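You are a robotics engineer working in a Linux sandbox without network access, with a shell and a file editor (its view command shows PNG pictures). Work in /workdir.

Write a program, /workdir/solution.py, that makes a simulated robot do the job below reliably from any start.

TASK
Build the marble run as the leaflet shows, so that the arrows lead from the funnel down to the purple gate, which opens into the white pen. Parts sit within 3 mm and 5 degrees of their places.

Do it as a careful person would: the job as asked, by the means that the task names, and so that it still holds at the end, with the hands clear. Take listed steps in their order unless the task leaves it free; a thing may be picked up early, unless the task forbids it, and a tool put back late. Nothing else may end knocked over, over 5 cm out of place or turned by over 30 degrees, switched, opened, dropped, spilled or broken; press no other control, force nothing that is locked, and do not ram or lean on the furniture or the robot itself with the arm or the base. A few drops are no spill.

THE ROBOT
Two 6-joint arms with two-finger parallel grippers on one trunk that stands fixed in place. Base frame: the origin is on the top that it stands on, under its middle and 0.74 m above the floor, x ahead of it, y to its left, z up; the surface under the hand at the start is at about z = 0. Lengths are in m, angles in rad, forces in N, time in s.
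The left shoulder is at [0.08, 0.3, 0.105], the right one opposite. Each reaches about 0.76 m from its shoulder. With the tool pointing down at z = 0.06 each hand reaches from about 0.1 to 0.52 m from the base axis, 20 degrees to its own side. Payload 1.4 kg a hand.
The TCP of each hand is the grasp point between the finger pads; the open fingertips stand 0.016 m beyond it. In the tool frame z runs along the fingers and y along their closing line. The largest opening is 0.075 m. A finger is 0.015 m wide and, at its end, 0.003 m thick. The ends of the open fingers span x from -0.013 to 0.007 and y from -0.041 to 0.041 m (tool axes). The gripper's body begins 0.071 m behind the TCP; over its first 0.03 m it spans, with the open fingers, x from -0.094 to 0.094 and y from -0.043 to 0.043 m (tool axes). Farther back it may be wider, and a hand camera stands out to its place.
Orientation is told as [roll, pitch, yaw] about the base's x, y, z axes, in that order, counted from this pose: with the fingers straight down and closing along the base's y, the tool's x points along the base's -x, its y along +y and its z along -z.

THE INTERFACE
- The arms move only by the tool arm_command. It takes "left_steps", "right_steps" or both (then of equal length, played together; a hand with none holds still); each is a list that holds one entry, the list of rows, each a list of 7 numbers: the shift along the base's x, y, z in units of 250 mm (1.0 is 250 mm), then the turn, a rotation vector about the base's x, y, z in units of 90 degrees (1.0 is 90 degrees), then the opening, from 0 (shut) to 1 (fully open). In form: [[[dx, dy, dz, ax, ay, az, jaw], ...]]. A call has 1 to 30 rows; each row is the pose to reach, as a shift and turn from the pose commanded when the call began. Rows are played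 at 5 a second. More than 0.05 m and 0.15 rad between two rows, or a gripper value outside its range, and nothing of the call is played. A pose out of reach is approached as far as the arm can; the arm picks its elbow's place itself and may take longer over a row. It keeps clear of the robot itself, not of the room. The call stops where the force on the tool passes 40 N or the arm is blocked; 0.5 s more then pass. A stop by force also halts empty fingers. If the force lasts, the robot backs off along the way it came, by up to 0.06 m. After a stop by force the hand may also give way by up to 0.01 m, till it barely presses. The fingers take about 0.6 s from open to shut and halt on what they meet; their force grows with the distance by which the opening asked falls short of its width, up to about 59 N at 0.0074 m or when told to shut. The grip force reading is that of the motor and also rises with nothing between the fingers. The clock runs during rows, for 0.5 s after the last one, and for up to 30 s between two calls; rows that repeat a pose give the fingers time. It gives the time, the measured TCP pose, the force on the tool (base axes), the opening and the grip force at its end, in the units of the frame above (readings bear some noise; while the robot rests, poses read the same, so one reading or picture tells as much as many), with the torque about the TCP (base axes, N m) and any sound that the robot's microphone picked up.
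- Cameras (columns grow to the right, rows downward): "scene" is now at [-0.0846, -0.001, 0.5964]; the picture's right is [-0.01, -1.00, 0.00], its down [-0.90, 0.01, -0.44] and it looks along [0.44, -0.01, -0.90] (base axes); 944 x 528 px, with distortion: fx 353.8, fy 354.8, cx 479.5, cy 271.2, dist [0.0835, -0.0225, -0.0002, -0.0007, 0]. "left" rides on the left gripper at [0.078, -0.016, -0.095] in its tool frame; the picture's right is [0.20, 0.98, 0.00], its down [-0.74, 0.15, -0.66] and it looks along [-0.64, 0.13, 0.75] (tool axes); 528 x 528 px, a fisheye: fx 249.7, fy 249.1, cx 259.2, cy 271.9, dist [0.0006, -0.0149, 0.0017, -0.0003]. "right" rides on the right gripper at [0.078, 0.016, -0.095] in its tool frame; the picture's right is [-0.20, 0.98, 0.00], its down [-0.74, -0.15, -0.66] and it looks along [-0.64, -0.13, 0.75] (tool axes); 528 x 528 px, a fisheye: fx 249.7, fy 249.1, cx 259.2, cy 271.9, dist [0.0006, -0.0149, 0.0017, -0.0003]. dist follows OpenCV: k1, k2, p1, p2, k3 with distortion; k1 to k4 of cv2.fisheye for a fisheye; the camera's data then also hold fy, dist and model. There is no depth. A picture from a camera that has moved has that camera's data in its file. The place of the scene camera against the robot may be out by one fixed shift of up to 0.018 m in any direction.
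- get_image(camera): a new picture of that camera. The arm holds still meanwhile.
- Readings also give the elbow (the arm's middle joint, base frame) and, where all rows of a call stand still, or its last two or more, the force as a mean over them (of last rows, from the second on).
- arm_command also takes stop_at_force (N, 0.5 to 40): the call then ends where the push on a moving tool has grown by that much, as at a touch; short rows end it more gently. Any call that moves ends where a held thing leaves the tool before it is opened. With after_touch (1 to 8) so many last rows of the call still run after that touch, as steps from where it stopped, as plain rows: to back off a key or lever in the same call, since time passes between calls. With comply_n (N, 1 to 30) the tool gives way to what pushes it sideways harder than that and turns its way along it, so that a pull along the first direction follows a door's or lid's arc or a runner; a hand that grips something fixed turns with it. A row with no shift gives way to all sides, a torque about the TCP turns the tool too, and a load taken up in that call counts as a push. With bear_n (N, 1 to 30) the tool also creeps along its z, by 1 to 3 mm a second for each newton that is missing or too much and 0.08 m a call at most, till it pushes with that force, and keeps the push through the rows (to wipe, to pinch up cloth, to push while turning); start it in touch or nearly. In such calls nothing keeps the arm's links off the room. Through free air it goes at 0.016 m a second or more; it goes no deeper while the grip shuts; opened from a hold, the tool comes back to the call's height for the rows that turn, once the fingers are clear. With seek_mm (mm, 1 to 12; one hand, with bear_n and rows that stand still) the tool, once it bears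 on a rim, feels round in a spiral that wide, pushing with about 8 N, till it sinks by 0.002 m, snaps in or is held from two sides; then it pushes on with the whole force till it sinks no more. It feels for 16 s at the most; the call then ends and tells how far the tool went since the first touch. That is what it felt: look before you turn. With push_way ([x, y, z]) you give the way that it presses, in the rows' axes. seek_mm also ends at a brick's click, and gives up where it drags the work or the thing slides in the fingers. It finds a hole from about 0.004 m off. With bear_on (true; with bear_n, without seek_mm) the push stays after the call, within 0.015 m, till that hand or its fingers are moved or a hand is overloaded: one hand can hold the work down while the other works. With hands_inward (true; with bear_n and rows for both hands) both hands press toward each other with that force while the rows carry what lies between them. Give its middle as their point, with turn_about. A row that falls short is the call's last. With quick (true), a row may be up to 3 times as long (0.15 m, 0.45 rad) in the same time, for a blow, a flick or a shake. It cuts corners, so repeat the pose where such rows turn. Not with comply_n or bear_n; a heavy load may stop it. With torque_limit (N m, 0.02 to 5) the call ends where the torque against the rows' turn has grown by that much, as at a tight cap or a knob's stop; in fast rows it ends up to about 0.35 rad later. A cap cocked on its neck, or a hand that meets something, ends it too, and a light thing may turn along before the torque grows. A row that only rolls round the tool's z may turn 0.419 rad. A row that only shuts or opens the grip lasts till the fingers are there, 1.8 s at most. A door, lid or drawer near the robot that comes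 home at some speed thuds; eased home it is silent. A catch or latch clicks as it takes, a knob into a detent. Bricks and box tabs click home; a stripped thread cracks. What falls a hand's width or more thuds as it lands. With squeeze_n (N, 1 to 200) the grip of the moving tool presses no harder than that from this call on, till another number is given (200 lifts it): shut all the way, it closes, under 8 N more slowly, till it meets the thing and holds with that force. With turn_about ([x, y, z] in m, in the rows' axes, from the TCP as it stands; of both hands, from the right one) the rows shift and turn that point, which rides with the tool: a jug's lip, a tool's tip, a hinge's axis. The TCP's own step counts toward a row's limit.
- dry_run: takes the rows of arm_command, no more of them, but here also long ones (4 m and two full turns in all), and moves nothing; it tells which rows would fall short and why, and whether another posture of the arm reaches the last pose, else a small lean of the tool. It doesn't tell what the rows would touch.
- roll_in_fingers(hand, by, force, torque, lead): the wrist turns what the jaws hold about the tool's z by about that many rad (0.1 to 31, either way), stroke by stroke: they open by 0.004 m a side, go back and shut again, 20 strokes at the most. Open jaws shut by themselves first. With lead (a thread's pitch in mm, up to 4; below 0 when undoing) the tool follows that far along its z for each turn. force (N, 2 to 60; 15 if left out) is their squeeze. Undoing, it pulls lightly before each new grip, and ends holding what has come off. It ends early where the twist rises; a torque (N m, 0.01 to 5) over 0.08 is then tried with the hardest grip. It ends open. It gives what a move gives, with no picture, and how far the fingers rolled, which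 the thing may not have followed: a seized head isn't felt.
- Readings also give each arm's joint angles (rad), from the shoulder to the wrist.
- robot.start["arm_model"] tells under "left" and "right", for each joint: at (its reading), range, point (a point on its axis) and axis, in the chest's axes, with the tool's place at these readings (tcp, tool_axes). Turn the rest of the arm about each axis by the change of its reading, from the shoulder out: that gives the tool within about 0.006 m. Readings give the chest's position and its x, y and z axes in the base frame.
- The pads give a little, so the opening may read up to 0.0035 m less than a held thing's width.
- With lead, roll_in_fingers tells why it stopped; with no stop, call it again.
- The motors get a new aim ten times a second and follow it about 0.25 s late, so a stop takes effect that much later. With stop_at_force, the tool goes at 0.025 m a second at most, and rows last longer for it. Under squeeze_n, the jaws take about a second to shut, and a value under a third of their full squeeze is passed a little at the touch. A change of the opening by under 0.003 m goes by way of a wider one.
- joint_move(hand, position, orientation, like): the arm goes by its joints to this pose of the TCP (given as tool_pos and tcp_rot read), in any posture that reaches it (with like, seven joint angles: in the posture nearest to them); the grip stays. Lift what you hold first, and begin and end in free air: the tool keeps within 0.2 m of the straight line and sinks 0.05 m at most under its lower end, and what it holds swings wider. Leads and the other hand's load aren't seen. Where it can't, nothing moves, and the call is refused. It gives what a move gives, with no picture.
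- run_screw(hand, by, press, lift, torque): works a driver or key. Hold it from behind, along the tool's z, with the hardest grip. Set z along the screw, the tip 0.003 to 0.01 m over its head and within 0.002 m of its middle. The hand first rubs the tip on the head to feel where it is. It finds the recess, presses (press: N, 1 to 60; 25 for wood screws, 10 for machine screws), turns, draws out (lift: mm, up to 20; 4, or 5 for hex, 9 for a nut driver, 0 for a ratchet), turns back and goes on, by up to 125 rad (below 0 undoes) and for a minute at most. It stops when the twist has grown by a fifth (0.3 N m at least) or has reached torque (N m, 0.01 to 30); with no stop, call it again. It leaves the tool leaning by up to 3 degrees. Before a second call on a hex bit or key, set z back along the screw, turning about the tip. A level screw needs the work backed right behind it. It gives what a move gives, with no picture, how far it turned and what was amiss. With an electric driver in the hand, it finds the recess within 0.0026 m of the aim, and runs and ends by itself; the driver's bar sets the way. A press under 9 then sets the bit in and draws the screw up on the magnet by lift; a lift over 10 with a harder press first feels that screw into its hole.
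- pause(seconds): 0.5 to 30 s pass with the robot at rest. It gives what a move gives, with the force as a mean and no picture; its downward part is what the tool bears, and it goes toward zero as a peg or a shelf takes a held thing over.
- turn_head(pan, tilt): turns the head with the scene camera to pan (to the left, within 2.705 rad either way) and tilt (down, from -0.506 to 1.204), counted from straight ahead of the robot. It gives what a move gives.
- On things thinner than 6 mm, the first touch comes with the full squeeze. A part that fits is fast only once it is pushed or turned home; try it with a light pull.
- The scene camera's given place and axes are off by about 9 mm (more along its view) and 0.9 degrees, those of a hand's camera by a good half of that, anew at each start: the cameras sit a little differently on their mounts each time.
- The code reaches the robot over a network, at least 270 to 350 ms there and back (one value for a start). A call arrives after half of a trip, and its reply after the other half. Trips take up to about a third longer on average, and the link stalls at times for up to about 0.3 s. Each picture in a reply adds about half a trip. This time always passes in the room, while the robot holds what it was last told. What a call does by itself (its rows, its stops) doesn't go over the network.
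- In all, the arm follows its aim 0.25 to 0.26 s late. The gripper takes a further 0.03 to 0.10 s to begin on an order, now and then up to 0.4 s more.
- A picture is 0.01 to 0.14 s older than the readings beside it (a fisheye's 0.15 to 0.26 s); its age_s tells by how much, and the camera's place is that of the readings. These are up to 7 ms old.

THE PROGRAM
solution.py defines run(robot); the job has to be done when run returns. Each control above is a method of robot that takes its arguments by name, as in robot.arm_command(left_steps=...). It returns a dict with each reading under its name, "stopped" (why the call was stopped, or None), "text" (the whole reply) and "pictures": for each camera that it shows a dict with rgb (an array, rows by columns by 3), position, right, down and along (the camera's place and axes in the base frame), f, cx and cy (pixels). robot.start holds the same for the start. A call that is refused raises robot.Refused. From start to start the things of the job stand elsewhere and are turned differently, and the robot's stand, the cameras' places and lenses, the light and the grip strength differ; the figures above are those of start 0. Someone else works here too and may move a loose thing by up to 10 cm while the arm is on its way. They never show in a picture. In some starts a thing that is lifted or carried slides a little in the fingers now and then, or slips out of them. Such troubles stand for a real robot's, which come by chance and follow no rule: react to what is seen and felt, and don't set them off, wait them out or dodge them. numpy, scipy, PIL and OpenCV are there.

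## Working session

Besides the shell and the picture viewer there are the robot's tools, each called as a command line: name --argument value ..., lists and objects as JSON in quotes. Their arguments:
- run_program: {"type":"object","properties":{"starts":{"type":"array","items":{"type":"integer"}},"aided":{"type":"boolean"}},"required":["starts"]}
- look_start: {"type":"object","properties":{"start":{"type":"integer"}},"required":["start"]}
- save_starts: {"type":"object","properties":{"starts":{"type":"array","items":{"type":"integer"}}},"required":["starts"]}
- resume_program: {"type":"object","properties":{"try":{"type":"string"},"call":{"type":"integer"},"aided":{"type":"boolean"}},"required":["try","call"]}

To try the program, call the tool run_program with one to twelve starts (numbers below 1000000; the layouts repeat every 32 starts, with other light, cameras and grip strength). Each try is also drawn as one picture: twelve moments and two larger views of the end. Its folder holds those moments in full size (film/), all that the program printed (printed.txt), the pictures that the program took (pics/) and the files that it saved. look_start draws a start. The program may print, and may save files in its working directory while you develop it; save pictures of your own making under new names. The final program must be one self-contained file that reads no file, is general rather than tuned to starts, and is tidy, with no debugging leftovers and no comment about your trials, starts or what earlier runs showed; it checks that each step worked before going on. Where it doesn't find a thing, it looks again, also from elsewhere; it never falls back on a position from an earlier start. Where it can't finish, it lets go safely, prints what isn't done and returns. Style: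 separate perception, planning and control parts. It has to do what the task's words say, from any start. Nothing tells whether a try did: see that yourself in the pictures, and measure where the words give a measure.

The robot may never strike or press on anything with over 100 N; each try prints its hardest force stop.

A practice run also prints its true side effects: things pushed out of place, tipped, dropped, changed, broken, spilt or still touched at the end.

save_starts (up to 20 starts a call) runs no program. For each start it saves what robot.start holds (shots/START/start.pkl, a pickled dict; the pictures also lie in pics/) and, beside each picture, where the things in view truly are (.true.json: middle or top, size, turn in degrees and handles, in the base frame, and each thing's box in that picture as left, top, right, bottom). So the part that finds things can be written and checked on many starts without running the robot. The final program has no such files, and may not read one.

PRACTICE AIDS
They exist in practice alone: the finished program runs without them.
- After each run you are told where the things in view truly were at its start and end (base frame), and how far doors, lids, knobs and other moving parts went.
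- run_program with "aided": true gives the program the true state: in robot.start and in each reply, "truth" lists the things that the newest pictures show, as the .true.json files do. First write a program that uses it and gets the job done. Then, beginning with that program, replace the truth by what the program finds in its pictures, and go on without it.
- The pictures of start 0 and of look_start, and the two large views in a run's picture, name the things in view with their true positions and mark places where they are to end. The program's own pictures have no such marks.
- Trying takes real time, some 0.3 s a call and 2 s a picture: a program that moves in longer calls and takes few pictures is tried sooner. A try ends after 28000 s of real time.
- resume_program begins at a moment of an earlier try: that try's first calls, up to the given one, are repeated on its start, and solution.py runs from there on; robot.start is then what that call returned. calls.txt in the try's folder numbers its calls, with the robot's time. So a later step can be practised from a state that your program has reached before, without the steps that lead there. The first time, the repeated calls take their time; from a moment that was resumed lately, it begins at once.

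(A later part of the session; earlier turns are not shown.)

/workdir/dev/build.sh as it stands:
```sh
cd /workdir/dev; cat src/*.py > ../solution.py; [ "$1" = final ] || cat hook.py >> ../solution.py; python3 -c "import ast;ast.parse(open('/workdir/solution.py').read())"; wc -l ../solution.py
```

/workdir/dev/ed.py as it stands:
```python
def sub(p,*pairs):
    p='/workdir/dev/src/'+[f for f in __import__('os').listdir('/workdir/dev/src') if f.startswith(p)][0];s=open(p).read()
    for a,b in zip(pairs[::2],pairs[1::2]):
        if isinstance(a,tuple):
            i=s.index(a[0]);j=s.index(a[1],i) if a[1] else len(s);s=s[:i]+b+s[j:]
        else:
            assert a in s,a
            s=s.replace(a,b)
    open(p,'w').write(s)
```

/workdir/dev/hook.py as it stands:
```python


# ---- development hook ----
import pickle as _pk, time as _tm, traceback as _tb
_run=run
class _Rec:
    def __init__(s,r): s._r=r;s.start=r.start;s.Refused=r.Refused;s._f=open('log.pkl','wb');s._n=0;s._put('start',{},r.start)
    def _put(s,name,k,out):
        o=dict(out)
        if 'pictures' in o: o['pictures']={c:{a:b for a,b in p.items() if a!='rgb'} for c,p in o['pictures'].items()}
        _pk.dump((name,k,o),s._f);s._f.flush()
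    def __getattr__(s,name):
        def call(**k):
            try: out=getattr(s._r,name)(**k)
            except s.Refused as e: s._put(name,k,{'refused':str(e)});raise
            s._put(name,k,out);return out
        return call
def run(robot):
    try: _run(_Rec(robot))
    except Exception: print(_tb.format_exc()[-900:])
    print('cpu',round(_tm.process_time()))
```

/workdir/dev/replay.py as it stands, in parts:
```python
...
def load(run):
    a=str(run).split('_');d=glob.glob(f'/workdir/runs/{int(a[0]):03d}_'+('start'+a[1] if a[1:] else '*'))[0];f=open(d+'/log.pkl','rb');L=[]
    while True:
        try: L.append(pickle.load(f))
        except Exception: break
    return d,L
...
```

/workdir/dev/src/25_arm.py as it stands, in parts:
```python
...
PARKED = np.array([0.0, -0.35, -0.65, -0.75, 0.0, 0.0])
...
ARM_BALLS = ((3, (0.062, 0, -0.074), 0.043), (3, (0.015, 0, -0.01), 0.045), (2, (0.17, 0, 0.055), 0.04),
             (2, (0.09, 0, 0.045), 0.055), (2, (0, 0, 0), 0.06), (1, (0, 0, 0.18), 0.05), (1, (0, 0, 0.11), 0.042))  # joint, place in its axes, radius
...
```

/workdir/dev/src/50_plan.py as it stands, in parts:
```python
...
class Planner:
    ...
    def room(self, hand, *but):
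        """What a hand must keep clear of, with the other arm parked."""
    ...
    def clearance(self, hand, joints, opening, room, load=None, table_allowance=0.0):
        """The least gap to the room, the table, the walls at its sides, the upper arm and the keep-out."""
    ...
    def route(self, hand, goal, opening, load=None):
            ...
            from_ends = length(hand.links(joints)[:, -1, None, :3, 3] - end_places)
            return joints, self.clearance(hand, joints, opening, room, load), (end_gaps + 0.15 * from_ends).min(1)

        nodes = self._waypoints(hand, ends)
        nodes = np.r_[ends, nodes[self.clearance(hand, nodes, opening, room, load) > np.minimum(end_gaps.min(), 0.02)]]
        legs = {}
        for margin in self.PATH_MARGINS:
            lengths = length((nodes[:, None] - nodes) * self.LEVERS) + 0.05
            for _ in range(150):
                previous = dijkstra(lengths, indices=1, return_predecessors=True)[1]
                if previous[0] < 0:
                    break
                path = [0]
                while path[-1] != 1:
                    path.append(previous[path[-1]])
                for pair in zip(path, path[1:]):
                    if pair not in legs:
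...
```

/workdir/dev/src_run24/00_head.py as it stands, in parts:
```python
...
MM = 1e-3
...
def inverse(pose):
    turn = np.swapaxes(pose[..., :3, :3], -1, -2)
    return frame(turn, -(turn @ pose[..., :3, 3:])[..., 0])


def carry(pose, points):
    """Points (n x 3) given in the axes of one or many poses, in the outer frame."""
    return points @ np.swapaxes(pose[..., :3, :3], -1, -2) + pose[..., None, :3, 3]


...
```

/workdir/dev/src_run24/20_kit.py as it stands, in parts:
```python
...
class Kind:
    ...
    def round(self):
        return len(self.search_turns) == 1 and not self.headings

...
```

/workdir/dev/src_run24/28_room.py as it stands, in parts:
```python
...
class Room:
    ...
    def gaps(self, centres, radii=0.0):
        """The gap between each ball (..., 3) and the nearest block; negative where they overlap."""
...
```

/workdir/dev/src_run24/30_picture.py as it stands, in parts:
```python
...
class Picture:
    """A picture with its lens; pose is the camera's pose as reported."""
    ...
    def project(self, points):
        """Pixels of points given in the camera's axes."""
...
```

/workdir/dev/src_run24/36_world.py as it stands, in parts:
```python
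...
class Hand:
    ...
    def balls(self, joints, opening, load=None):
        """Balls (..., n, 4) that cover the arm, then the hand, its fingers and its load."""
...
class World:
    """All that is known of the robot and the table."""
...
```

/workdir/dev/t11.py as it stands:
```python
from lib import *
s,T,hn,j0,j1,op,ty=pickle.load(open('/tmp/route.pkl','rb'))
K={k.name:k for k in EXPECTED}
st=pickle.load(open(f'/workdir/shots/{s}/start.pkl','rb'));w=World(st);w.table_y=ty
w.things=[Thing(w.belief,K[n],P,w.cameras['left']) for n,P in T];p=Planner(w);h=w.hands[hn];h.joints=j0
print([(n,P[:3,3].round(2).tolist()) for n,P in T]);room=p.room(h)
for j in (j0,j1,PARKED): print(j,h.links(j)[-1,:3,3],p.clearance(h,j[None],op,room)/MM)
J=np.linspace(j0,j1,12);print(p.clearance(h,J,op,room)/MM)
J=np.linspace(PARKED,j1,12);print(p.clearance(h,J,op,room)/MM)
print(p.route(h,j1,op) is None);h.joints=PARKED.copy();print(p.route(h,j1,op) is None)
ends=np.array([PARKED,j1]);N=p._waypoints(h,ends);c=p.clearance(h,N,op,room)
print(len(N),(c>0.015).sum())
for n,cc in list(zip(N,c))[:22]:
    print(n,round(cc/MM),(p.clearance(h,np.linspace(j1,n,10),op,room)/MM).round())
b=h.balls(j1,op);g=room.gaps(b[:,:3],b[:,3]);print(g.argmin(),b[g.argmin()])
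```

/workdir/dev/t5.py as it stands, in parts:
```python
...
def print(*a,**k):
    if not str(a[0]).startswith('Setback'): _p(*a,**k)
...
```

```bash
cd /workdir/dev; cat > t11b.py <<'E'
exec(open('t11.py').read().split('ends=np')[0].replace('print(','(lambda *a:0)('))
for sw in (0,.1,.2,.35,.5):
    a=j1+[sw,0,0,0,0,0];b=np.r_[a[0],PARKED[1:5],a[5]]
    print(sw,(p.clearance(h,np.linspace(j1,a,5),op,room)/MM).round(),(p.clearance(h,np.linspace(a,b,10),op,room)/MM).round())
    bb=h.balls(np.linspace(a,b,10),op);g=room.gaps(bb[...,:3],bb[...,3]);i=np.unravel_index(g.argmin(),g.shape);print(i,bb[i],g.min())
print(ty)
E
python3 t11b.py
```

```text
0 [-2. -2. -2. -2. -2.] [ -2.  -1. -12. -17. -11.   4.  24.  28.  26.  21.]
(np.int64(3), np.int64(5)) [0.15 0.38 0.25 0.05] -0.017198890591170163
0.1 [-2.  1.  4.  7. 10.] [10.  9.  1. -5. -3.  9. 26. 28. 26. 21.]
(np.int64(3), np.int64(5)) [0.14 0.39 0.25 0.05] -0.005170303505777588
0.2 [-2.  4. 10. 16. 21.] [21. 20. 14.  7.  7. 15. 27. 28. 26. 21.]
(np.int64(4), np.int64(5)) [0.12 0.38 0.27 0.05] 0.006548248861593366
0.35 [-2.  8. 18. 24. 24.] [24. 30. 26. 24. 21. 25. 27. 28. 26. 21.]
(np.int64(4), np.int64(5)) [0.11 0.38 0.27 0.05] 0.020613843509384944
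0.5 [-2. 13. 24. 24. 24.] [24. 30. 26. 24. 23. 25. 27. 28. 26. 21.]
(np.int64(9), np.int64(6)) [0.05 0.28 0.21 0.04] 0.021330998413211684
(-0.39, 0.9400000000000001)
```

```bash
cd /workdir/dev; sed -i 's/for _ in range(150):/for _ in range(700):/' src/50_plan.py; time python3 t11.py | head -8 | tail -2; python3 t_plan.py 20 | cut -c1-300;  bash build.sh; rm -rf src_run24; cp -r src src_run24
```

```text
False
False
20 gaL0 tuL10 tuL0 tuL10 blR30> blL10 tuL20 grL10>(4) grR40 yeR10>(6) yeL30w01 tuL20(7)w01 tuL30(5)w01 reL10>(7) reL30w01 fuL40^(21) fuR70(5) roR45 FAIL:roof on C in storey 6 746 168
2327 ../solution.py
real	0m14.560s
user	0m14.390s
sys	0m0.080s
```

```bash
cd /workdir/dev; grep -n "ARM_BALLS = " -A2 src/25_arm.py; ls ../runs | tail -12; cat t_body3.py | head -40; ls ../shots/20/pics
```

```text
76:ARM_BALLS = ((3, (0.062, 0, -0.074), 0.043), (3, (0.015, 0, -0.01), 0.045), (2, (0.17, 0, 0.055), 0.04),
77-             (2, (0.09, 0, 0.045), 0.055), (2, (0, 0, 0), 0.06), (1, (0, 0, 0.18), 0.05), (1, (0, 0, 0.11), 0.042))  # joint, place in its axes, radius
78-UPPER_ARM_RADIUS = 0.04
019_start11
019_start15
019_start23
019_start24
019_start4
019_start8
019_start9
020_start24
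021_start24
022_start24
023_start5
023_start7
from t_body2 import *
from scipy.optimize import minimize
D1=pickle.load(open('/workdir/runs/017_start7/body.pkl','rb'))
rows=[]
for o,op in [(o,.058) for o in D]+[(o,.075) for o in D1]:
    name,qs,t=o[:3];k,why=first(t);h=w.hands[name]
    if k is not None and ('joint' in why or k==0): continue
    ks=[(len(qs)-1,0),(len(qs)-3,0)] if k is None else [(k-1,0),(k,1)]
    for i,y in ks: rows.append((h.balls(qs[i],op)/MM,y,qs[i],name,why))
B=np.array([r[0] for r in rows]);Y=np.array([r[1] for r in rows]);Q=np.array([r[2] for r in rows])
own=np.array([r[3]=='left' for r in rows])
mast=Room([(ROBOT_BLOCKS[4:],np.eye(4))]).gaps(B[...,:3]*MM,B[...,3]*MM).min(1)>.015
side=np.sign(B[:,19,1]);own=own==(side>0);keep=mast;B,Y,Q,side,own=B[keep],Y[keep],Q[keep],side[keep],own[keep]
X=B[:,5:,0]-60;Yy=B[:,5:,1]-300*side[:,None];Z=B[:,5:,2];R=B[:,5:,3];sw=np.where(own,Q[:,0],0)[:,None]
grp=np.array([0]*9+[1]*4+[2]+([3]*6+[4]*4)*2)
def parts(p):
    r=R+np.r_[0,p[12:16]][grp]
    plate=outside(outside(abs(X)-p[0],abs(Yy)-p[1]),Z-p[2])-p[3]
    cyl=outside(np.hypot(X,Yy)-p[4],Z-p[5])
    u=X*np.cos(sw)+Yy*np.sin(sw);v=Yy*np.cos(sw)-X*np.sin(sw)
    house=outside(np.hypot(u-p[6],v)-p[7],np.maximum(p[8]-Z,Z-p[9]))
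    return np.stack([plate-r,cyl-r,house-r],1)
def loss(p):
    g=parts(p).min((1,2));m=np.where(Y==1,-g,g)/1.5
    return np.minimum(np.logaddexp(0,-m),3+.05*np.abs(m)).mean()+1e-4*(p[12:16]**2).sum()
best=None
for p0 in([36,100,10,5,45,60,15,45,60,145,0,0,0,0,0,0],[36,100,50,0,45,60,15,45,60,145,0,0,0,0,0,0],[0,100,10,45,45,60,15,45,60,145,0,0,0,0,0,0]):
    r=minimize(loss,np.array(p0,float),method='Powell',options=dict(maxfev=2500));g=parts(r.x).min((1,2))
    print(round(r.fun,3),r.x.round(),'miss bad',((g>0)&(Y==1)).sum(),((g>6)&(Y==1)).sum(),'of',Y.sum(),'false',((g<0)&(Y==0)).sum(),((g<-6)&(Y==0)).sum(),'of',(1-Y).sum())
    if best is None or r.fun<best.fun: best=r
P=parts(best.x);g=P.min((1,2))
print(Counter((int(P[i].min(1).argmin()),int(grp[P[i].min(0).argmin()])) for i in np.flatnonzero(Y==1)))
for i in np.flatnonzero((g>10)&(Y==1))[:14]: print(own[i],g[i].round(),Q[i],B[i,19,:3].round(),B[i,18,:3].round())
000_left.json
000_left.png
000_left.true.json
000_right.json
000_right.png
000_right.true.json
000_scene.json
000_scene.png
000_scene.true.json
```

```bash
cd /workdir/dev; cat > t12.py <<'E'
from lib import *
out=[]
for s in (20,0):
    st=pickle.load(open(f'/workdir/shots/{s}/start.pkl','rb'));w=World(st);pic=Picture(st['pictures']['scene'])
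    im=cv2.resize(st['pictures']['scene']['rgb'][...,::-1].astype(np.uint8),None,fx=4,fy=4,interpolation=cv2.INTER_CUBIC)
    h=w.hands['left'];B=h.balls(h.joints,.075)[:len(ARM_BALLS)];V=inverse(pic.pose)
    for b in B:
        c=carry(V,b[None,:3])[0];ac=np.linalg.svd(c[None])[2][1:];a=np.linspace(0,6.28,60)
        px=pic.project(c+b[3]*(np.c_[np.cos(a),np.sin(a)]@ac));cv2.polylines(im,[(px*4).astype(np.int32)],True,(0,0,255),1,cv2.LINE_AA)
    out.append(cv2.resize(im[500:2000,0:1500],None,fx=.5,fy=.5,interpolation=cv2.INTER_AREA))
cv2.imwrite('/workdir/v/a.jpg',np.hstack(out))
E
python3 t12.py
```

```text
(no output)
```

View /workdir/v/a.jpg

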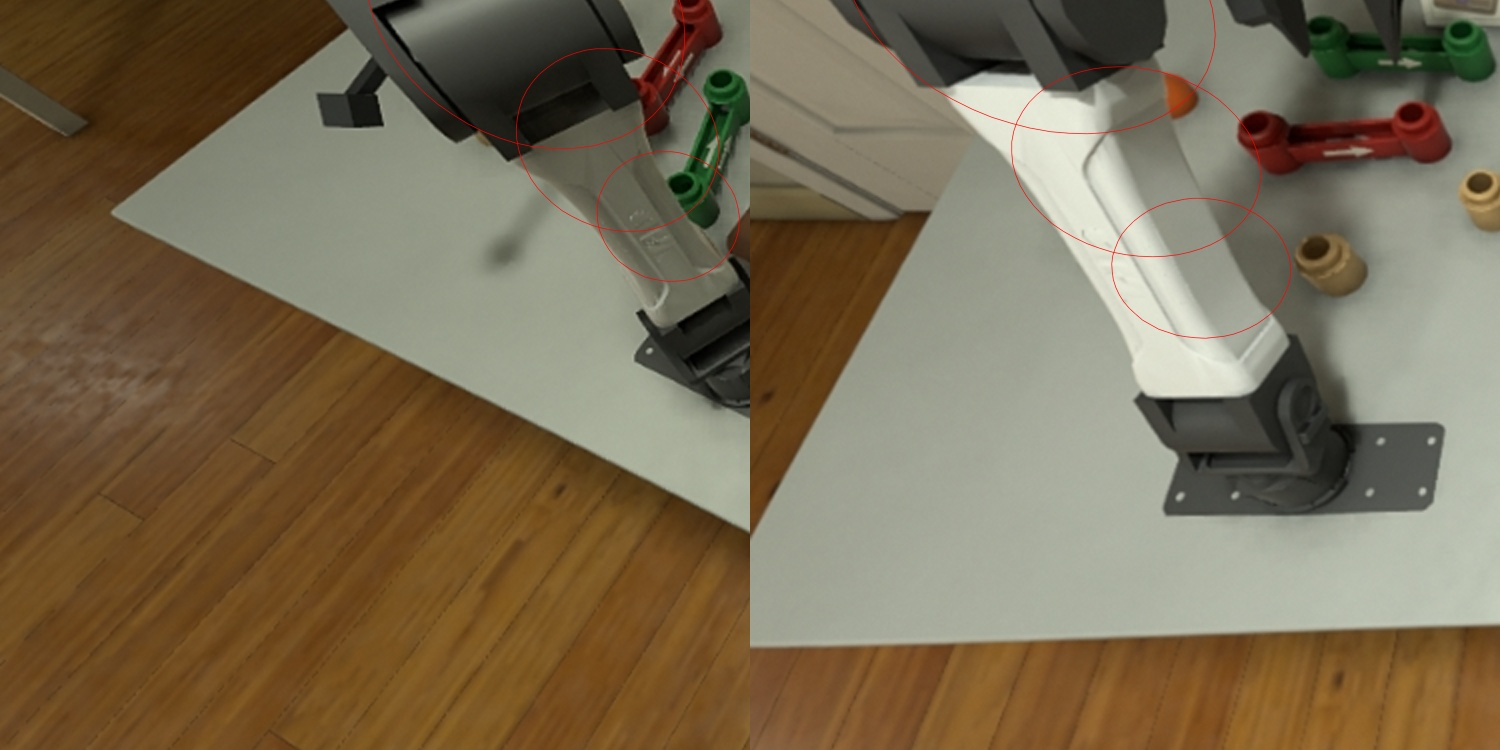

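```bash
cd /workdir/dev; python3 - <<'E'
from ed import sub
sub('25',('ARM_BALLS = ((3','UPPER_ARM_RADIUS'),'''ARM_BALLS = (  # joint, place in its axes, radius
    (3, (0.062, 0, -0.074), 0.043), (3, (0.015, 0, -0.01), 0.045), (2, (0.17, 0, 0.055), 0.04),
    (2, (0.09, 0, 0.045), 0.055), (2, (0, 0, 0), 0.06), (1, (0, 0, 0.18), 0.041), (1, (0, 0, 0.115), 0.033))
''')
E
(python3 t_plan.py 20 | cut -c1-300 & python3 t_plan.py 4 | cut -c1-300; wait);  bash build.sh; rm -rf src_run24; cp -r src src_run24
```

```text
4 gaL0 tuL10 tuL10 tuL10 blL10 tuL30 grL10(6)w11 tuL30 yeL20>(5) yeL30 tuR20> tuL30 reL0>(4) reL30 fuL40 roL40 roL40 667 49
20 gaL0 tuL10 tuL10 tuL20 blR30> blL10 tuL20 grL10>(4) grR40 tuL30w01 yeR10>(6) yeL30w01 tuL40 reL10>(6) reL40w01 roR45 roL45(5) fuL45(5)w01 670 52
2328 ../solution.py
```

run_program --starts '[20,24,11,10,13,25]' --aided true

```text
start 20: the program ran to its end; ended at 1170 s after 529 calls; force stops 0; side effects: none; picture: runs/024_start20/film.png
truly, at the start (base frame, m): marble run board middle [0.247, 0.271, 0.016], turned 90.0 degrees; purple gate middle [0.135, -0.016, 0.025], turned 59.0 degrees; blue chute middle [0.445, 0.045, 0.025], turned -165.0 degrees; green chute middle [0.248, 0.46, 0.025], turned 18.0 degrees; yellow chute middle [0.187, 0.093, 0.025], turned 4.0 degrees; red chute middle [0.328, 0.566, 0.025], turned -171.0 degrees; tower tube middle [0.211, 0.772, 0.025], turned -5.0 degrees; tower tube middle [0.463, 0.313, 0.025], turned 58.0 degrees; tower tube middle [0.356, 0.673, 0.025], turned 155.0 degrees; tower tube middle [0.182, 0.683, 0.025], turned 17.0 degrees; tower tube middle [0.317, -0.048, 0.025], turned -69.0 degrees; tower tube middle [0.401, 0.172, 0.025], turned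 70.0 degrees; marble funnel middle [0.187, -0.177, 0.021], turned 33.0 degrees; tower roof middle [0.548, 0.609, 0.021], turned -97.0 degrees; tower roof middle [0.509, -0.096, 0.021], turned 8.0 degrees; marble middle [0.643, -0.101, 0.012], turned -90.0 degrees
truly, at the end (base frame, m): marble run board middle [0.247, 0.271, 0.016], turned 90.0 degrees; purple gate middle [0.306, 0.264, 0.046], turned 90.0 degrees; blue chute middle [0.247, 0.295, 0.084], turned -30.0 degrees; green chute middle [0.189, 0.261, 0.122], turned 90.0 degrees; yellow chute middle [0.247, 0.228, 0.16], turned -150.0 degrees; red chute middle [0.247, 0.295, 0.198], turned -30.0 degrees; tower tube middle [0.189, 0.194, 0.198], turned -112.0 degrees; tower tube middle [0.306, 0.261, 0.122], turned 53.0 degrees; tower tube middle [0.188, 0.194, 0.084], turned 95.0 degrees; tower tube middle [0.189, 0.329, 0.046], turned 2.0 degrees; tower tube middle [0.188, 0.329, 0.16], turned -9.0 degrees; tower tube middle [0.188, 0.193, 0.046], turned 70.0 degrees; marble funnel middle [0.188, 0.329, 0.232], turned 127.0 degrees; tower roof middle [0.306, 0.262, 0.232], turned -83.0 degrees; tower roof middle [0.189, 0.195, 0.232], turned 53.0 degrees
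Setback: the tube is not to be seen where it was.
Setback: the red chute is not to be seen where it was.
The red chute is no longer where it was.
The marble run is built.
cpu 176

start 24: the program ran to its end; ended at 1041 s after 478 calls; force stops 0; side effects: none; picture: runs/024_start24/film.png
truly, at the start (base frame, m): marble run board middle [0.32, -0.03, 0.016], turned 36.0 degrees; purple gate middle [0.471, -0.549, 0.025], turned -57.0 degrees; blue chute middle [0.212, -0.255, 0.025], turned -175.0 degrees; green chute middle [0.575, 0.251, 0.025], turned -7.0 degrees; yellow chute middle [0.42, -0.34, 0.025], turned 98.0 degrees; red chute middle [0.412, 0.259, 0.025], turned 87.0 degrees; tower tube middle [0.332, 0.275, 0.025], turned -134.0 degrees; tower tube middle [0.145, 0.301, 0.025], turned 4.0 degrees; tower tube middle [0.123, 0.125, 0.025], turned -138.0 degrees; tower tube middle [0.478, 0.326, 0.025], turned -91.0 degrees; tower tube middle [0.534, -0.464, 0.025], turned -123.0 degrees; marble funnel middle [0.311, -0.387, 0.021], turned -88.0 degrees; tower roof middle [0.293, 0.348, 0.021], turned 164.0 degrees; tower roof middle [0.525, -0.327, 0.021], turned -126.0 degrees; marble middle [0.629, -0.38, 0.012], turned -90.0 degrees; marble dish middle [0.635, -0.39, 0.011], turned -78.0 degrees
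truly, at the end (base frame, m): marble run board middle [0.32, -0.03, 0.016], turned 36.0 degrees; purple gate middle [0.349, -0.081, 0.046], turned 38.0 degrees; blue chute middle [0.338, -0.016, 0.084], turned -84.0 degrees; green chute middle [0.276, 0.011, 0.122], turned 37.0 degrees; yellow chute middle [0.284, -0.056, 0.16], turned 157.0 degrees; red chute middle [0.338, -0.015, 0.198], turned -84.0 degrees; tower tube middle [0.331, 0.051, 0.046], turned -174.0 degrees; tower tube middle [0.331, 0.052, 0.16], turned 40.0 degrees; tower tube middle [0.222, -0.029, 0.046], turned -148.0 degrees; tower tube middle [0.346, -0.083, 0.122], turned -116.0 degrees; tower tube middle [0.223, -0.029, 0.084], turned -41.0 degrees; tower tube middle [0.222, -0.029, 0.198], turned 60.0 degrees; marble funnel middle [0.331, 0.052, 0.232], turned -37.0 degrees; tower roof middle [0.222, -0.029, 0.232], turned 80.0 degrees; tower roof middle [0.346, -0.082, 0.232], turned -105.0 degrees
Setback: the right arm stopped short: out of reach.
The marble run is built.
cpu 190

start 11: the program ran to its end; ended at 1222 s after 547 calls; force stops 0; side effects: none; picture: runs/024_start11/film.png
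truly, at the start (base frame, m): marble run board middle [0.333, -0.289, 0.016], turned -78.0 degrees; purple gate middle [0.151, -0.334, 0.025], turned -165.0 degrees; blue chute middle [0.328, -0.536, 0.025], turned 63.0 degrees; green chute middle [0.511, 0.086, 0.025], turned -66.0 degrees; yellow chute middle [0.052, -0.648, 0.025], turned 118.0 degrees; red chute middle [0.336, 0.105, 0.025], turned 24.0 degrees; tower tube middle [0.16, -0.187, 0.025], turned -101.0 degrees; tower tube middle [0.181, -0.111, 0.025], turned 70.0 degrees; tower tube middle [0.419, 0.244, 0.025], turned 62.0 degrees; tower tube middle [0.175, 0.208, 0.025], turned -75.0 degrees; tower tube middle [0.048, -0.46, 0.025], turned 109.0 degrees; tower tube middle [0.458, -0.519, 0.025], turned -8.0 degrees; marble funnel middle [0.46, -0.661, 0.021], turned -164.0 degrees; tower roof middle [0.112, 0.071, 0.021], turned -116.0 degrees; tower roof middle [0.437, -0.788, 0.021], turned -107.0 degrees; marble middle [0.579, -0.63, 0.012], turned -90.0 degrees
truly, at the end (base frame, m): marble run board middle [0.333, -0.289, 0.016], turned -78.0 degrees; purple gate middle [0.274, -0.295, 0.046], turned -78.0 degrees; blue chute middle [0.337, -0.313, 0.084], turned 162.0 degrees; green chute middle [0.387, -0.268, 0.122], turned -78.0 degrees; yellow chute middle [0.323, -0.247, 0.16], turned 42.0 degrees; red chute middle [0.337, -0.313, 0.198], turned 162.0 degrees; tower tube middle [0.373, -0.203, 0.198], turned -48.0 degrees; tower tube middle [0.402, -0.334, 0.046], turned 8.0 degrees; tower tube middle [0.401, -0.334, 0.16], turned -32.0 degrees; tower tube middle [0.273, -0.292, 0.122], turned -138.0 degrees; tower tube middle [0.374, -0.202, 0.046], turned -119.0 degrees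; tower tube middle [0.374, -0.202, 0.084], turned -26.0 degrees; marble funnel middle [0.401, -0.335, 0.232], turned -121.0 degrees; tower roof middle [0.373, -0.203, 0.232], turned 164.0 degrees; tower roof middle [0.273, -0.292, 0.232], turned -64.0 degrees
Setback: the tube is not to be seen where it was.
Setback: no way to go on with the tube on A in storey 5.
Setback: no way to go on with the tube on A in storey 5.
Setback: no way to go on with the tube on A in storey 5.
Setback: the fingers did not close on the tube.
Setback: no way to go on with the tube on A in storey 5.
Setback: no way to go on with the tube on A in storey 5.
The marble run is built.
cpu 252

start 10: the program ran to its end; ended at 1050 s after 487 calls; force stops 0; side effects: none; picture: runs/024_start10/film.png
truly, at the start (base frame, m): marble run board middle [0.34, 0.131, 0.016], turned -88.0 degrees; purple gate middle [0.135, 0.087, 0.025], turned -125.0 degrees; blue chute middle [0.295, -0.152, 0.025], turned 90.0 degrees; green chute middle [0.143, 0.419, 0.025], turned -95.0 degrees; yellow chute middle [0.371, -0.095, 0.025], turned -94.0 degrees; red chute middle [0.412, 0.468, 0.025], turned -158.0 degrees; tower tube middle [0.145, 0.212, 0.025], turned 82.0 degrees; tower tube middle [0.42, 0.63, 0.025], turned 14.0 degrees; tower tube middle [0.229, 0.657, 0.025], turned 4.0 degrees; tower tube middle [0.088, 0.571, 0.025], turned -65.0 degrees; tower tube middle [0.446, -0.372, 0.025], turned -10.0 degrees; tower tube middle [0.196, -0.118, 0.025], turned -103.0 degrees; marble funnel middle [0.458, -0.226, 0.021], turned 128.0 degrees; tower roof middle [0.281, 0.332, 0.021], turned -5.0 degrees; tower roof middle [0.261, -0.332, 0.021], turned 39.0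 degrees; marble middle [0.579, -0.23, 0.012], turned -90.0 degrees
truly, at the end (base frame, m): marble run board middle [0.34, 0.131, 0.016], turned -88.0 degrees; purple gate middle [0.281, 0.135, 0.046], turned -88.0 degrees; blue chute middle [0.34, 0.108, 0.084], turned 152.0 degrees; green chute middle [0.398, 0.144, 0.122], turned -88.0 degrees; yellow chute middle [0.338, 0.176, 0.16], turned 32.0 degrees; red chute middle [0.341, 0.108, 0.198], turned 152.0 degrees; tower tube middle [0.395, 0.212, 0.198], turned 83.0 degrees; tower tube middle [0.281, 0.139, 0.122], turned -59.0 degrees; tower tube middle [0.395, 0.21, 0.046], turned -69.0 degrees; tower tube middle [0.395, 0.211, 0.084], turned -152.0 degrees; tower tube middle [0.4, 0.076, 0.16], turned 82.0 degrees; tower tube middle [0.4, 0.076, 0.046], turned -58.0 degrees; marble funnel middle [0.4, 0.076, 0.232], turned 159.0 degrees; tower roof middle [0.395, 0.212, 0.232], turned -50.0 degrees; tower roof middle [0.281, 0.14, 0.232], turned 136.0 degrees
Setback: the gate is not in the fingers as it should be.
Setback: the tube is not in the fingers as it should be.
Setback: the red chute is not to be seen where it was.
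The marble run is built.
cpu 133

start 13: the program ran to its end; ended at 898 s after 432 calls; force stops 0; side effects: none; picture: runs/024_start13/film.png
truly, at the start (base frame, m): marble run board middle [0.382, 0.034, 0.016], turned -83.0 degrees; purple gate middle [0.173, 0.168, 0.025], turned -42.0 degrees; blue chute middle [0.25, -0.226, 0.025], turned 71.0 degrees; green chute middle [0.527, 0.289, 0.025], turned -166.0 degrees; yellow chute middle [0.407, -0.237, 0.025], turned -99.0 degrees; red chute middle [0.235, 0.27, 0.025], turned -163.0 degrees; tower tube middle [0.223, 0.487, 0.025], turned 179.0 degrees; tower tube middle [0.226, 0.419, 0.025], turned -53.0 degrees; tower tube middle [0.501, 0.436, 0.025], turned -55.0 degrees; tower tube middle [0.403, 0.5, 0.025], turned 118.0 degrees; tower tube middle [0.441, -0.408, 0.025], turned 22.0 degrees; tower tube middle [0.561, -0.474, 0.025], turned -87.0 degrees; marble funnel middle [0.282, -0.395, 0.021], turned 132.0 degrees; tower roof middle [0.42, 0.39, 0.021], turned -141.0 degrees; tower roof middle [0.546, -0.375, 0.021], turned -172.0 degrees; marble middle [0.629, -0.33, 0.012], turned -90.0 degrees
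truly, at the end (base frame, m): marble run board middle [0.382, 0.034, 0.016], turned -83.0 degrees; purple gate middle [0.323, 0.033, 0.046], turned -84.0 degrees; blue chute middle [0.385, 0.011, 0.084], turned 157.0 degrees; green chute middle [0.438, 0.051, 0.122], turned -83.0 degrees; yellow chute middle [0.377, 0.078, 0.16], turned 37.0 degrees; red chute middle [0.385, 0.011, 0.198], turned 157.0 degrees; tower tube middle [0.323, 0.037, 0.122], turned 82.0 degrees; tower tube middle [0.431, 0.118, 0.198], turned -75.0 degrees; tower tube middle [0.43, 0.118, 0.084], turned -106.0 degrees; tower tube middle [0.431, 0.118, 0.046], turned 68.0 degrees; tower tube middle [0.447, -0.016, 0.046], turned 74.0 degrees; tower tube middle [0.447, -0.016, 0.16], turned -34.0 degrees; marble funnel middle [0.447, -0.016, 0.232], turned 155.0 degrees; tower roof middle [0.431, 0.118, 0.232], turned -176.0 degrees; tower roof middle [0.323, 0.038, 0.232], turned -148.0 degrees
Setback: the gate is not in the fingers as it should be.
The marble run is built.
cpu 111

start 25: the program ran to its end; ended at 827 s after 401 calls; force stops 0; side effects: none; picture: runs/024_start25/film.png
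truly, at the start (base frame, m): marble run board middle [0.28, -0.188, 0.016], turned -91.0 degrees; purple gate middle [0.072, -0.447, 0.025], turned 72.0 degrees; blue chute middle [0.378, -0.42, 0.025], turned -95.0 degrees; green chute middle [0.304, 0.251, 0.025], turned -80.0 degrees; yellow chute middle [0.479, -0.458, 0.025], turned -92.0 degrees; red chute middle [0.425, 0.066, 0.025], turned 63.0 degrees; tower tube middle [0.317, 0.038, 0.025], turned 118.0 degrees; tower tube middle [0.121, -0.093, 0.025], turned -56.0 degrees; tower tube middle [0.44, -0.161, 0.025], turned -64.0 degrees; tower tube middle [0.2, 0.14, 0.025], turned 131.0 degrees; tower tube middle [0.483, -0.605, 0.025], turned 94.0 degrees; tower tube middle [0.132, -0.529, 0.025], turned 88.0 degrees; marble funnel middle [0.341, -0.606, 0.021], turned 85.0 degrees; tower roof middle [0.541, 0.221, 0.021], turned -37.0 degrees; tower roof middle [0.401, -0.747, 0.021], turned -27.0 degrees; marble run leaflet middle [0.621, -0.247, 0.133], turned -91.0 degrees
truly, at the end (base frame, m): marble run board middle [0.28, -0.188, 0.016], turned -91.0 degrees; purple gate middle [0.221, -0.18, 0.046], turned -91.0 degrees; blue chute middle [0.279, -0.212, 0.084], turned 149.0 degrees; green chute middle [0.338, -0.179, 0.122], turned -91.0 degrees; yellow chute middle [0.28, -0.144, 0.16], turned 29.0 degrees; red chute middle [0.278, -0.212, 0.198], turned 149.0 degrees; tower tube middle [0.336, -0.247, 0.16], turned 72.0 degrees; tower tube middle [0.337, -0.247, 0.046], turned -118.0 degrees; tower tube middle [0.339, -0.112, 0.084], turned -36.0 degrees; tower tube middle [0.221, -0.177, 0.122], turned 100.0 degrees; tower tube middle [0.338, -0.112, 0.198], turned 152.0 degrees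; tower tube middle [0.34, -0.112, 0.046], turned -153.0 degrees; marble funnel middle [0.336, -0.247, 0.232], turned 144.0 degrees; tower roof middle [0.22, -0.177, 0.232], turned -98.0 degrees; tower roof middle [0.338, -0.112, 0.232], turned 31.0 degrees
The marble run is built.
cpu 96
```

```bash
cd /workdir/dev; ls ../runs/024_start20; (python3 t5.py 24_20 0 999 > /tmp/t20.txt 2>&1; python3 t5.py 24_10 0 999 > /tmp/t10.txt 2>&1;  python3 t5.py 24_13 0 999 > /tmp/t13.txt 2>&1 ) & (python3 t5.py 24_11 0 999 > /tmp/t11.txt 2>&1; python3 t5.py 24_24 0 999 > /tmp/t24.txt 2>&1); wait; grep -H "SETBACK\|^end" /tmp/t{20,10,13,11,24}.txt
```

```text
calls.txt
film
film.png
log.pkl
pics
printed.txt
solution.py
/tmp/t20.txt:123 SETBACK the tube is not to be seen where it was
/tmp/t20.txt:399 SETBACK the red chute is not to be seen where it was
/tmp/t10.txt:93 SETBACK the gate is not in the fingers as it should be
/tmp/t10.txt:254 SETBACK the tube is not in the fingers as it should be
/tmp/t10.txt:339 SETBACK the red chute is not to be seen where it was
/tmp/t13.txt:80 SETBACK the gate is not in the fingers as it should be
/tmp/t11.txt:73 SETBACK the tube is not to be seen where it was
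/tmp/t11.txt:396 SETBACK no way to go on with the tube on A in storey 5
/tmp/t11.txt:401 SETBACK no way to go on with the tube on A in storey 5
/tmp/t11.txt:406 SETBACK no way to go on with the tube on A in storey 5
/tmp/t11.txt:419 SETBACK the fingers did not close on the tube
/tmp/t11.txt:428 SETBACK no way to go on with the tube on A in storey 5
/tmp/t11.txt:433 SETBACK no way to go on with the tube on A in storey 5
/tmp/t24.txt:366 SETBACK the right arm stopped short: out of reach
```

```bash
cd /workdir/dev; ctx(){ awk -v a=$2 -v b=$3 '$1+0>=a && $1+0<=b' /tmp/t$1.txt | cut -c1-170; echo; }; ctx 20 119 131; ctx 20 392 420; ctx 10 86 96; ctx 10 248 256; ctx 10 335 342; ctx 13 74 83
```

```text
119   look look_at/inspect blu:0.92/322[ 2.9 -0.2 -0.6]-1 roo:0.97/65[ 1.8 -0.4 -0.8]-9
119   look inspect/find_heading blu:0.92/322[ 2.9 -0.2 -0.6]-1 roo:0.97/64[ 1.8 -0.4 -0.8]-9
120 l park/park_both 26 P [291.2 302.5 612.8] F [ 0. -2. -2.] q  w73.9  
121   scene 17 
121 MOVE left tube [467.  313.2   0. ] -> tube on A in storey 2 tilt 20 cost 0.1
122 l take/advance 21 P [446.9 316.1  85.8] F [ 1. -0.  2.] q  w73.9  
123   look take/advance tub:0.11/152 boa:0.84/66[ 3.7  0.9 -0. ]-1
123   look complete/disbelieve tub:0.11/152 tub:0.99/168[ 4.  -0.3 -0.6]-69
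123 SETBACK the tube is not to be seen where it was
126 l park/park_both 21 P [288.4 302.9 612.9] F [ 0. -0. -4.] q  w73.9  
129   scene 17 
129 MOVE left tube [360.7 672.4   0. ] -> tube on A in storey 2 tilt 20 cost 0.1
130 l take/advance 26 P [345.4 655.1  84.2] F [2. 0. 0.] q  w73.9  
131   look take/advance tub:0.98/150[ 4.8 -0.4 -0.6]-155 red:0.96/239[ 4.8  0.5 -0.6]180

392 l bring/put_down 27 P [280.5  34.   79.6] F [ 1. -1. -0.] q  w27.4  
393   look check_load/bring red:0.88/244[ 3.4 -1.9  2.9]-1 tub:0.89/18[ 3.8 -0.7 -0.8]-155
394 l put_down/advance 5 P [280.2  33.5  27.9] F [-3.  4.  1.] q  w27.4  
395 l put_down/advance 4 P [280.4  33.3  27.4] F [ 0. -1.  9.] q  w27.4  
396 l relax/let_go 2 P [280.3  33.3  27.7] F [-1.  0. -0.] q  w27.4  
397 l set_opening/back_off 1 P [279.4  34.4  28.3] F [-0.  0.  1.] q  w58.2  
398 l back_off/let_go 6 P [288.4  40.1  84. ] F [-0.  1. -2.] q  w58.2  
399   look put_down/advance red:0.20/342[-1.9  7.5 -0.6]-2 tub:0.94/16[ 3.9 -0.6 -0.8]-155
399   look complete/disbelieve red:0.20/342[-1.9  7.6 -0.6]-2 red:0.69/152
399 SETBACK the red chute is not to be seen where it was
402 l park/park_both 25 P [289.8 305.1 612.7] F [-0.  0. -2.] q  w58.2  
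405   scene 17 gat:0.35/10 red:0.22/138
405   scene 17 gat:0.25/10 red:0.22/138
406 l set_opening/look_at 1 P [289.9 306.  612.7] F [-1.  0.  0.] q  w75.1  
407 l look_at/close_look 22 P [263.9  47.6 124.9] F [-1. -0.  0.] q  w75.1  
408   look look_at/close_look red:0.92/301[ 4.  -0.2 -0.6]-0 gat:0.34/13[ 3.8 -0.3 -0.6]1
408   look complete/examine red:0.93/296[ 4.  -0.1 -0.6]-0 red:0.92/301[ 4.  -0.2 -0.6]-0
409 l park/park_both 22 P [288.1 301.7 612.2] F [-0. -2. -3.] q  w75.1  
410   scene 17 gat:0.43/10
411 l look_at/inspect 23 P [274.4  39.7  82.5] F [ 0. -1.  1.] q  w75.1  
412   look look_at/inspect red:0.94/323[ 3.7 -0.1 -0.6]-0 boa:0.44/89[ 4.6 -0.4 -0. ]-0
412   look inspect/find_heading red:0.95/323[ 3.6 -0.  -0.6]-0 boa:0.44/89[ 4.6 -0.4 -0. ]-0
413 l look_at/inspect 16 P [285.6  26.   81.1] F [ 0. -0. -0.] q  w75.1  
414   look look_at/inspect red:0.84/319[ 3.1 -0.  -0.6]-0 tub:0.83/12[ 4.  -0.5 -0.8]-155
414   look inspect/find_heading red:0.83/313[ 3.2 -0.1 -0.6]-0 tub:0.83/12[ 4.  -0.5 -0.8]-155
415 l park/park_both 23 P [290.3 302.7 608.8] F [-1. -1. -2.] q  w75.1  
416   scene 17 gat:0.25/10
416 MOVE left red chute [284.3  24.8   0. ] -> red chute on B-C in storey 5 tilt 40 cost 3.9
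417 l set_opening/take 1 P [287.2 303.8 611. ] F [-0.  0.  1.] q  w58.0  
418 l take/advance 24 P [249.2   1.6  69.5] F [ 1.  1. -0.] q  w58.0  
419   look take/advance red:0.86/304[ 3.5  0.4 -0.6]-0 tub:0.96/27[ 4.  -0.5 -0.8]-155
420 l take/advance 5 P [282.6  22.6  22.6] F [ 0. -0.  1.] q  w58.0  

86 r take/advance 6 P [141.3  87.4  31.4] F [-1. -0.  1.] q  w75.4  
87 r take/advance 2 P [144.2  87.2  28.9] F [0. 2. 0.] q  w75.4  
88 r take/advance 2 P [143.5  85.6  28.9] F [ 1.  2. -1.] q  w75.4  
89 r set_opening/take 1 P [143.4  85.5  29.2] F [-0.  0. -1.] q  w42.6  
90 r take/advance 5 P [143.9  83.4  80.9] F [-1. -3. -3.] q  w42.6  
91   look check_load/take gat:0.62/168[ 5.8 -1.5  0.1]1 tub:0.92/31[ 5.6 -0.8 -0.6]-81
92 r bring/seat 11 P [286.9 133.5  81.7] F [-3. -4. -1.] q  w42.6  
93   look check_load/bring gat:0.50/171[ 6.4 -1.  -0.6]-0 boa:0.70/188[ 6.2 -2.1  0. ]0
93 SETBACK the gate is not in the fingers as it should be
96 r bring/put_down 10 P [199.4 -23.9  84.1] F [2. 2. 1.] q  w42.6  

248 r take/advance 2 P [ 450.7 -374.8   28.6] F [-1.  0. -1.] q  w74.7  
249 r take/advance 2 P [ 449.8 -374.4   27.8] F [ 0. -1. -0.] q  w74.7  
250 r set_opening/take 1 P [ 449.8 -374.2   27.8] F [ 2. -2. -0.] q  w42.6  
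251 r take/advance 5 P [ 447.4 -373.6   78.9] F [-1. -0. -1.] q  w42.6  
252   look check_load/take tub:0.80/164[ 5.6 -1.9 -0.1]10 fun:0.62/109[ 5.4 -2.3 -0. ]-127
253 r bring/seat 19 P [404.8  70.  195.1] F [-2. -4. -2.] q  w42.6  
254   look check_load/bring tub:0.48/160[ 6.8 -1.  -1.5]10 gre:0.91/310[ 5.9 -1.7 -0.8]0
254 SETBACK the tube is not in the fingers as it should be

335 l park/park_both 17 P [295.7 303.9 614.3] F [ 0. -2.  3.] q  w58.0  
336   scene 17 
337 l set_opening/look_at 1 P [297.3 304.1 613.5] F [ 1. -2. -2.] q  w75.2  
338 l look_at/inspect 21 P [402.4 454.8  83.9] F [-1.  0.  1.] q  w75.2  
339   look look_at/inspect red:0.07/366
339   look complete/disbelieve red:0.07/366 red:0.95/300[ 6.  -2.7 -0.6]-180
339 SETBACK the red chute is not to be seen where it was
342 l park/park_both 21 P [298.8 304.4 611.2] F [-0. -0. -2.] q  w75.2  

74 r take/advance 2 P [170.8 173.   26.5] F [ 1.  2. -0.] q  w73.8  
75 r take/advance 2 P [170.4 173.1  30.2] F [ 1.  2. -1.] q  w73.8  
76 r set_opening/take 1 P [170.6 173.8  30.3] F [ 1.  1. -1.] q  w42.9  
77 r take/advance 5 P [170.2 172.3  79.2] F [-1. -3. -1.] q  w42.9  
78   look check_load/take gat:0.52/192[-4.4  8.3 -3.9]0 red:0.90/257[-1.3  5.7 -0.6]-179
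79 r bring/seat 11 P [323.8  37.1  85.9] F [ 2.  3. -1.] q  w42.9  
80   look check_load/bring gat:0.44/172[ 1.6 13.1 -5.5]1 boa:0.93/207[1.8 6.7 0. ]1
80 SETBACK the gate is not in the fingers as it should be
83 r bring/put_down 21 P [ 470.8 -412.1   87.8] F [-0.  0.  1.] q  w42.9  
```

```bash
cd /workdir/dev; ctx(){ awk -v a=$2 -v b=$3 '$1+0>=a && $1+0<=b' /tmp/t$1.txt | cut -c1-250; echo; }; ctx 11 69 80;  ctx 11 380 450 | cut -c1-150; ctx 24 361 370; cat tt.py
```

```text
69   look check_seat/seat tub:0.98/162[ 4.  -0.5 -1.1]-71 boa:0.93/264[ 4.  -1.3  0. ]-0
70 r park/park_both 20 P [ 305.1 -299.7  600.3] F [ 0. -3.  4.] q  w73.7  
71   scene 17 
71 MOVE right tube [ 163.7 -187.9    0. ] -> tube on A in storey 1 tilt 10 cost 0.6
72 r take/advance 24 P [ 155.7 -189.5   88.5] F [2. 0. 2.] q  w73.7  
73   look take/advance tub:0.01/164 gat:0.52/123[ 3.8 -1.  -0.6]-1
73   look complete/disbelieve tub:0.01/164 tub:0.97/154[ 3.7 -1.4 -0.6]119
73 SETBACK the tube is not to be seen where it was
76 r park/park_both 24 P [ 313.  -300.5  592.7] F [ 0.  1. -4.] q  w73.7  
79   scene 17 
79 MOVE right tube [  52.3 -462.     0. ] -> tube on A in storey 1 tilt 10 cost 0.7
80 r take/advance 28 P [  60.  -454.7   88.1] F [-1. -0.  1.] q  w73.7  

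380 r set_opening/take 1 P [198.5 -42.6  23.2] F [-0.  0. -0.] q  w27.2  
381 r take/advance 5 P [196.6 -46.4  73. ] F [ 0.  0. -3.] q  w27.2  
382   look check_load/take red:0.88/148[ 4.4 -0.7  1.2]0 roo:0.89/68[ 4.5 -0.4 -0.8]118
383 r bring/seat 19 P [ 339.4 -312.8  225.3] F [-0.  0.  1.] q  w27.2  
384   look check_load/bring red:0.92/157[ 4.7 -0.5  1.6]0 yel:0.94/310[ 5.2 -0.2 -0.7]1
385 r lower_on/seat 4 P [ 336.9 -312.5  210.8] F [ 3. -1.  1.] q  w27.2  
386   look check_load/lower_on red:0.90/158[5.4 0.2 1.5]0 yel:0.89/296[ 5.1 -0.2 -0.7]1
387 r lower_on/seat 9 P [ 338.7 -312.1  197.7] F [ 1. -0.  2.] q  w27.2  
388 r lower_on/seat 4 P [ 338.  -312.2  195.5] F [0. 1. 6.] q  w27.2  
389 r relax/lower_on 2 P [ 338.1 -312.2  195.9] F [-1.  0. -1.] q  w27.2  
390   look lower_on/seat red:0.71/208[ 4.6 -0.3 -0.5]1 yel:0.85/315[ 5.2 -0.3 -0.7]1
391 r relax/let_go 2 P [ 338.3 -312.4  196.2] F [ 0. -0. -0.] q  w27.2  
392 r set_opening/back_off 1 P [ 338.2 -312.4  196.2] F [0. 0. 0.] q  w58.3  
393 r back_off/let_go 5 P [ 303.2 -299.5  240.9] F [ 0. -1. -2.] q  w58.3  
394   look check_seat/seat red:0.87/296[ 4.8 -0.4 -0.8]1 yel:0.89/257[ 5.3 -0.3 -0.7]1
395 r park/park_both 15 P [ 316.5 -300.9  591.3] F [ 0.  2. -3.] q  w58.3  
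396   scene 17 
396 SETBACK no way to go on with the tube on A in storey 5
401   scene 17 
401 SETBACK no way to go on with the tube on A in storey 5
406   scene 17 
406 SETBACK no way to go on with the tube on A in storey 5
411   scene 17 
411 MOVE left tube [ 145.6 -278.     0. ] -> [440.  80.   0.] tilt 60 cost 16.7
412 l set_opening/take 1 P [304.1 301.1 596.4] F [ 0. -0. -1.] q  w63.3  
414 l take/advance 34 P [ 165.2 -257.4   67.6] F [-1.  2.  0.] q  w63.3  
415   look take/advance tub:0.89/132[ 5.1 -1.4 -0.6]120 tub:0.74/19[ 5.  -0.6 -0.2]75
416 l take/advance 3 P [ 148.  -273.8   53.1] F [0. 3. 1.] q  w63.3  
417 l take/advance 2 P [ 148.3 -275.8   49.2] F [-1.  5. -0.] q  w63.3  
418 l take/advance 2 P [ 148.  -275.1   46.5] F [ 2. -2. -0.] q  w63.3  
419 l set_opening/take 1 P [ 148.2 -274.9   46.5] F [ 0. -1. -0.] q  w42.1  
419 SETBACK the fingers did not close on the tube
422 l set_opening/back_off 1 P [ 148.4 -274.8   46.6] F [-1.  0. -1.] q  w63.2  
423 l back_off/withdraw 3 P [ 166.5 -257.7   56.3] F [ 1. -3. -1.] q  w63.2  
425 l park/park_both 33 P [306.4 299.8 594.5] F [ 0. -1. -5.] q  w63.2  
428   scene 17 
428 SETBACK no way to go on with the tube on A in storey 5
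433   scene 17 
433 SETBACK no way to go on with the tube on A in storey 5
438   scene 17 
438 MOVE left tube [ 145.7 -278.3    0. ] -> [440.  80.   0.] tilt 60 cost 19.3
440 l take/advance 34 P [ 164.8 -259.3   69.8] F [-0. -0.  2.] q  w63.2  
441   look take/advance tub:0.88/154[ 5.3 -0.6 -0.6]120 tub:0.83/8[ 4.9 -0.6 -0.2]75
442 l take/advance 2 P [ 164.2 -257.4   62.3] F [-2.  4.  0.] q  w63.2  
443 l take/advance 2 P [ 165.5 -256.8   63. ] F [ 0. -1. -1.] q  w63.2  
444 l take/advance 3 P [ 146.4 -274.6   51.9] F [-2.  4.  0.] q  w63.2  
445 l take/advance 2 P [ 147.2 -274.9   52.3] F [-2.  4. -1.] q  w63.2  
446 l take/advance 2 P [ 149.2 -276.3   51.6] F [-2.  3.  1.] q  w63.2  
447 l set_opening/take 1 P [ 149.5 -276.4   51.6] F [-1.  2. -0.] q  w31.6  
448 l take/advance 3 P [ 149.3 -275.1   59.3] F [-0. -0. -2.] q  w31.6  
449   look check_load/take tub:0.82/135[ 4.6 -2.2 -0.6]120 tub:0.91/23[ 4.9 -0.5 -0.1]75
450 l bring/put_down 23 P [434.9  83.  104.3] F [ 2. -2.  0.] q  w31.6  

361 r take/advance 24 P [ 151.1 -369.5   54.1] F [0. 1. 1.] q  w74.2  
362   look take/advance tub:0.85/169[-0.6 -0.8 -0.6]66 gat:0.83/6[ 2.7 -0.2 -1.3]-1
363 r take/advance 2 P [ 150.5 -370.5   54.1] F [ 2.  0. -0.] q  w74.2  
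364 r take/advance 2 P [ 147.6 -372.3   53.9] F [1. 0. 2.] q  w74.2  
365 r take/advance 3 P [ 139.9 -373.3   30.5] F [0. 0. 1.] q  w74.2  
366 SETBACK the right arm stopped short: out of reach
366 r take/advance 2 P [ 139.8 -373.4   30.5] F [1. 1. 1.] q  w74.2  ["right hand out of reach, approached as far as the arm can: row 1 (row 1: the arm would meet the robot's body; short by 0.003 m and 0.0 rad)"]
369 r back_off/withdraw 3 P [ 146.1 -372.2   55.1] F [ 0. -1. -2.] q  w74.2  
370 r park/park_both 24 P [ 313.4 -304.1  580.7] F [-0. -1. -6.] q  w74.2  

"""tt.py RUN name lo hi: truth of a thing over calls"""
from replay import *
d,L=load(sys.argv[1]);last={}
for i,(n,k,o) in enumerate(L):
    if not int(sys.argv[3])<=i<=int(sys.argv[4]): continue
    for t in o.get('truth') or []:
        if sys.argv[2] in t['name']:
            c=tuple(t['centre'])+(t['yaw'],t['tilt'])
            if c not in last: print(i,n[:3],t['name'],*c, o.get('time'));last[c]=1
```

```bash
cd /workdir/dev; cat tile.py; (python3 t5.py 24_10 91 93 -d -l >/dev/null; cp ../v/r93.jpg ../v/r1093.jpg; cp ../v/r91.jpg ../v/r1091.jpg ) & (python3 t5.py 24_13 72 80 -d -l; cp ../v/r78.jpg ../v/r1378.jpg; cp ../v/r80.jpg ../v/r1380.jpg); wait; python3 tt.py 24_13 gate 60 95; python3 tile.py 520 2 1091c 1093c 1378c 1380c
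```

```text
import sys,cv2,numpy as np
# tile.py size cols n...
size,cols=int(sys.argv[1]),int(sys.argv[2]);ims=[]
for n in sys.argv[3:]:
    c=n.endswith('c');n=n.rstrip('c');im=cv2.imread(n if '/' in n else f'/workdir/v/r{n}.jpg');h,w=im.shape[:2]
    if '/pics/' in n and h==w: im=im[::-1,::-1]
    if c: im=im[h//5:h*4//5,w//5:w*4//5]
    im=cv2.resize(im,(size,size*h//w),interpolation=cv2.INTER_AREA if size<im.shape[1] else cv2.INTER_CUBIC);cv2.putText(im,n.split('/')[-1],(4,18),0,.6,(0,255,255),2);ims.append(im)
H=max(i.shape[0] for i in ims);ims=[np.pad(i,((0,H-i.shape[0]),(0,0),(0,0))) for i in ims]
while len(ims)%cols: ims.append(ims[0]*0)
cv2.imwrite('/workdir/v/a.jpg',np.vstack([np.hstack(ims[i:i+cols]) for i in range(0,len(ims),cols)]))
78   look check_load/take gat:0.52/192[-4.4  8.3 -3.9]0 red:0.90/257[-1.3  5.7 -0.6]-179
80   look check_load/bring gat:0.44/172[ 1.6 13.1 -5.5]1 boa:0.93/207[1.8 6.7 0. ]1
80 SETBACK the gate is not in the fingers as it should be
Setback: the gate is not in the fingers as it should be.
end 
60 get purple gate 0.173 0.168 0.025 -42.0 0 None
76 arm purple gate 0.174 0.17 0.025 -41.0 0 177.1
77 arm purple gate 0.174 0.168 0.074 -41.0 1 179.0
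79 arm purple gate 0.324 0.03 0.082 -83.0 0 183.0
81 pau purple gate 0.324 0.029 0.082 -83.0 0 185.3
83 arm purple gate 0.461 -0.419 0.083 164.0 2 192.2
85 arm purple gate 0.462 -0.421 0.035 164.0 3 194.7
86 arm purple gate 0.46 -0.42 0.025 164.0 2 196.5
88 arm purple gate 0.459 -0.42 0.025 164.0 0 199.0
```

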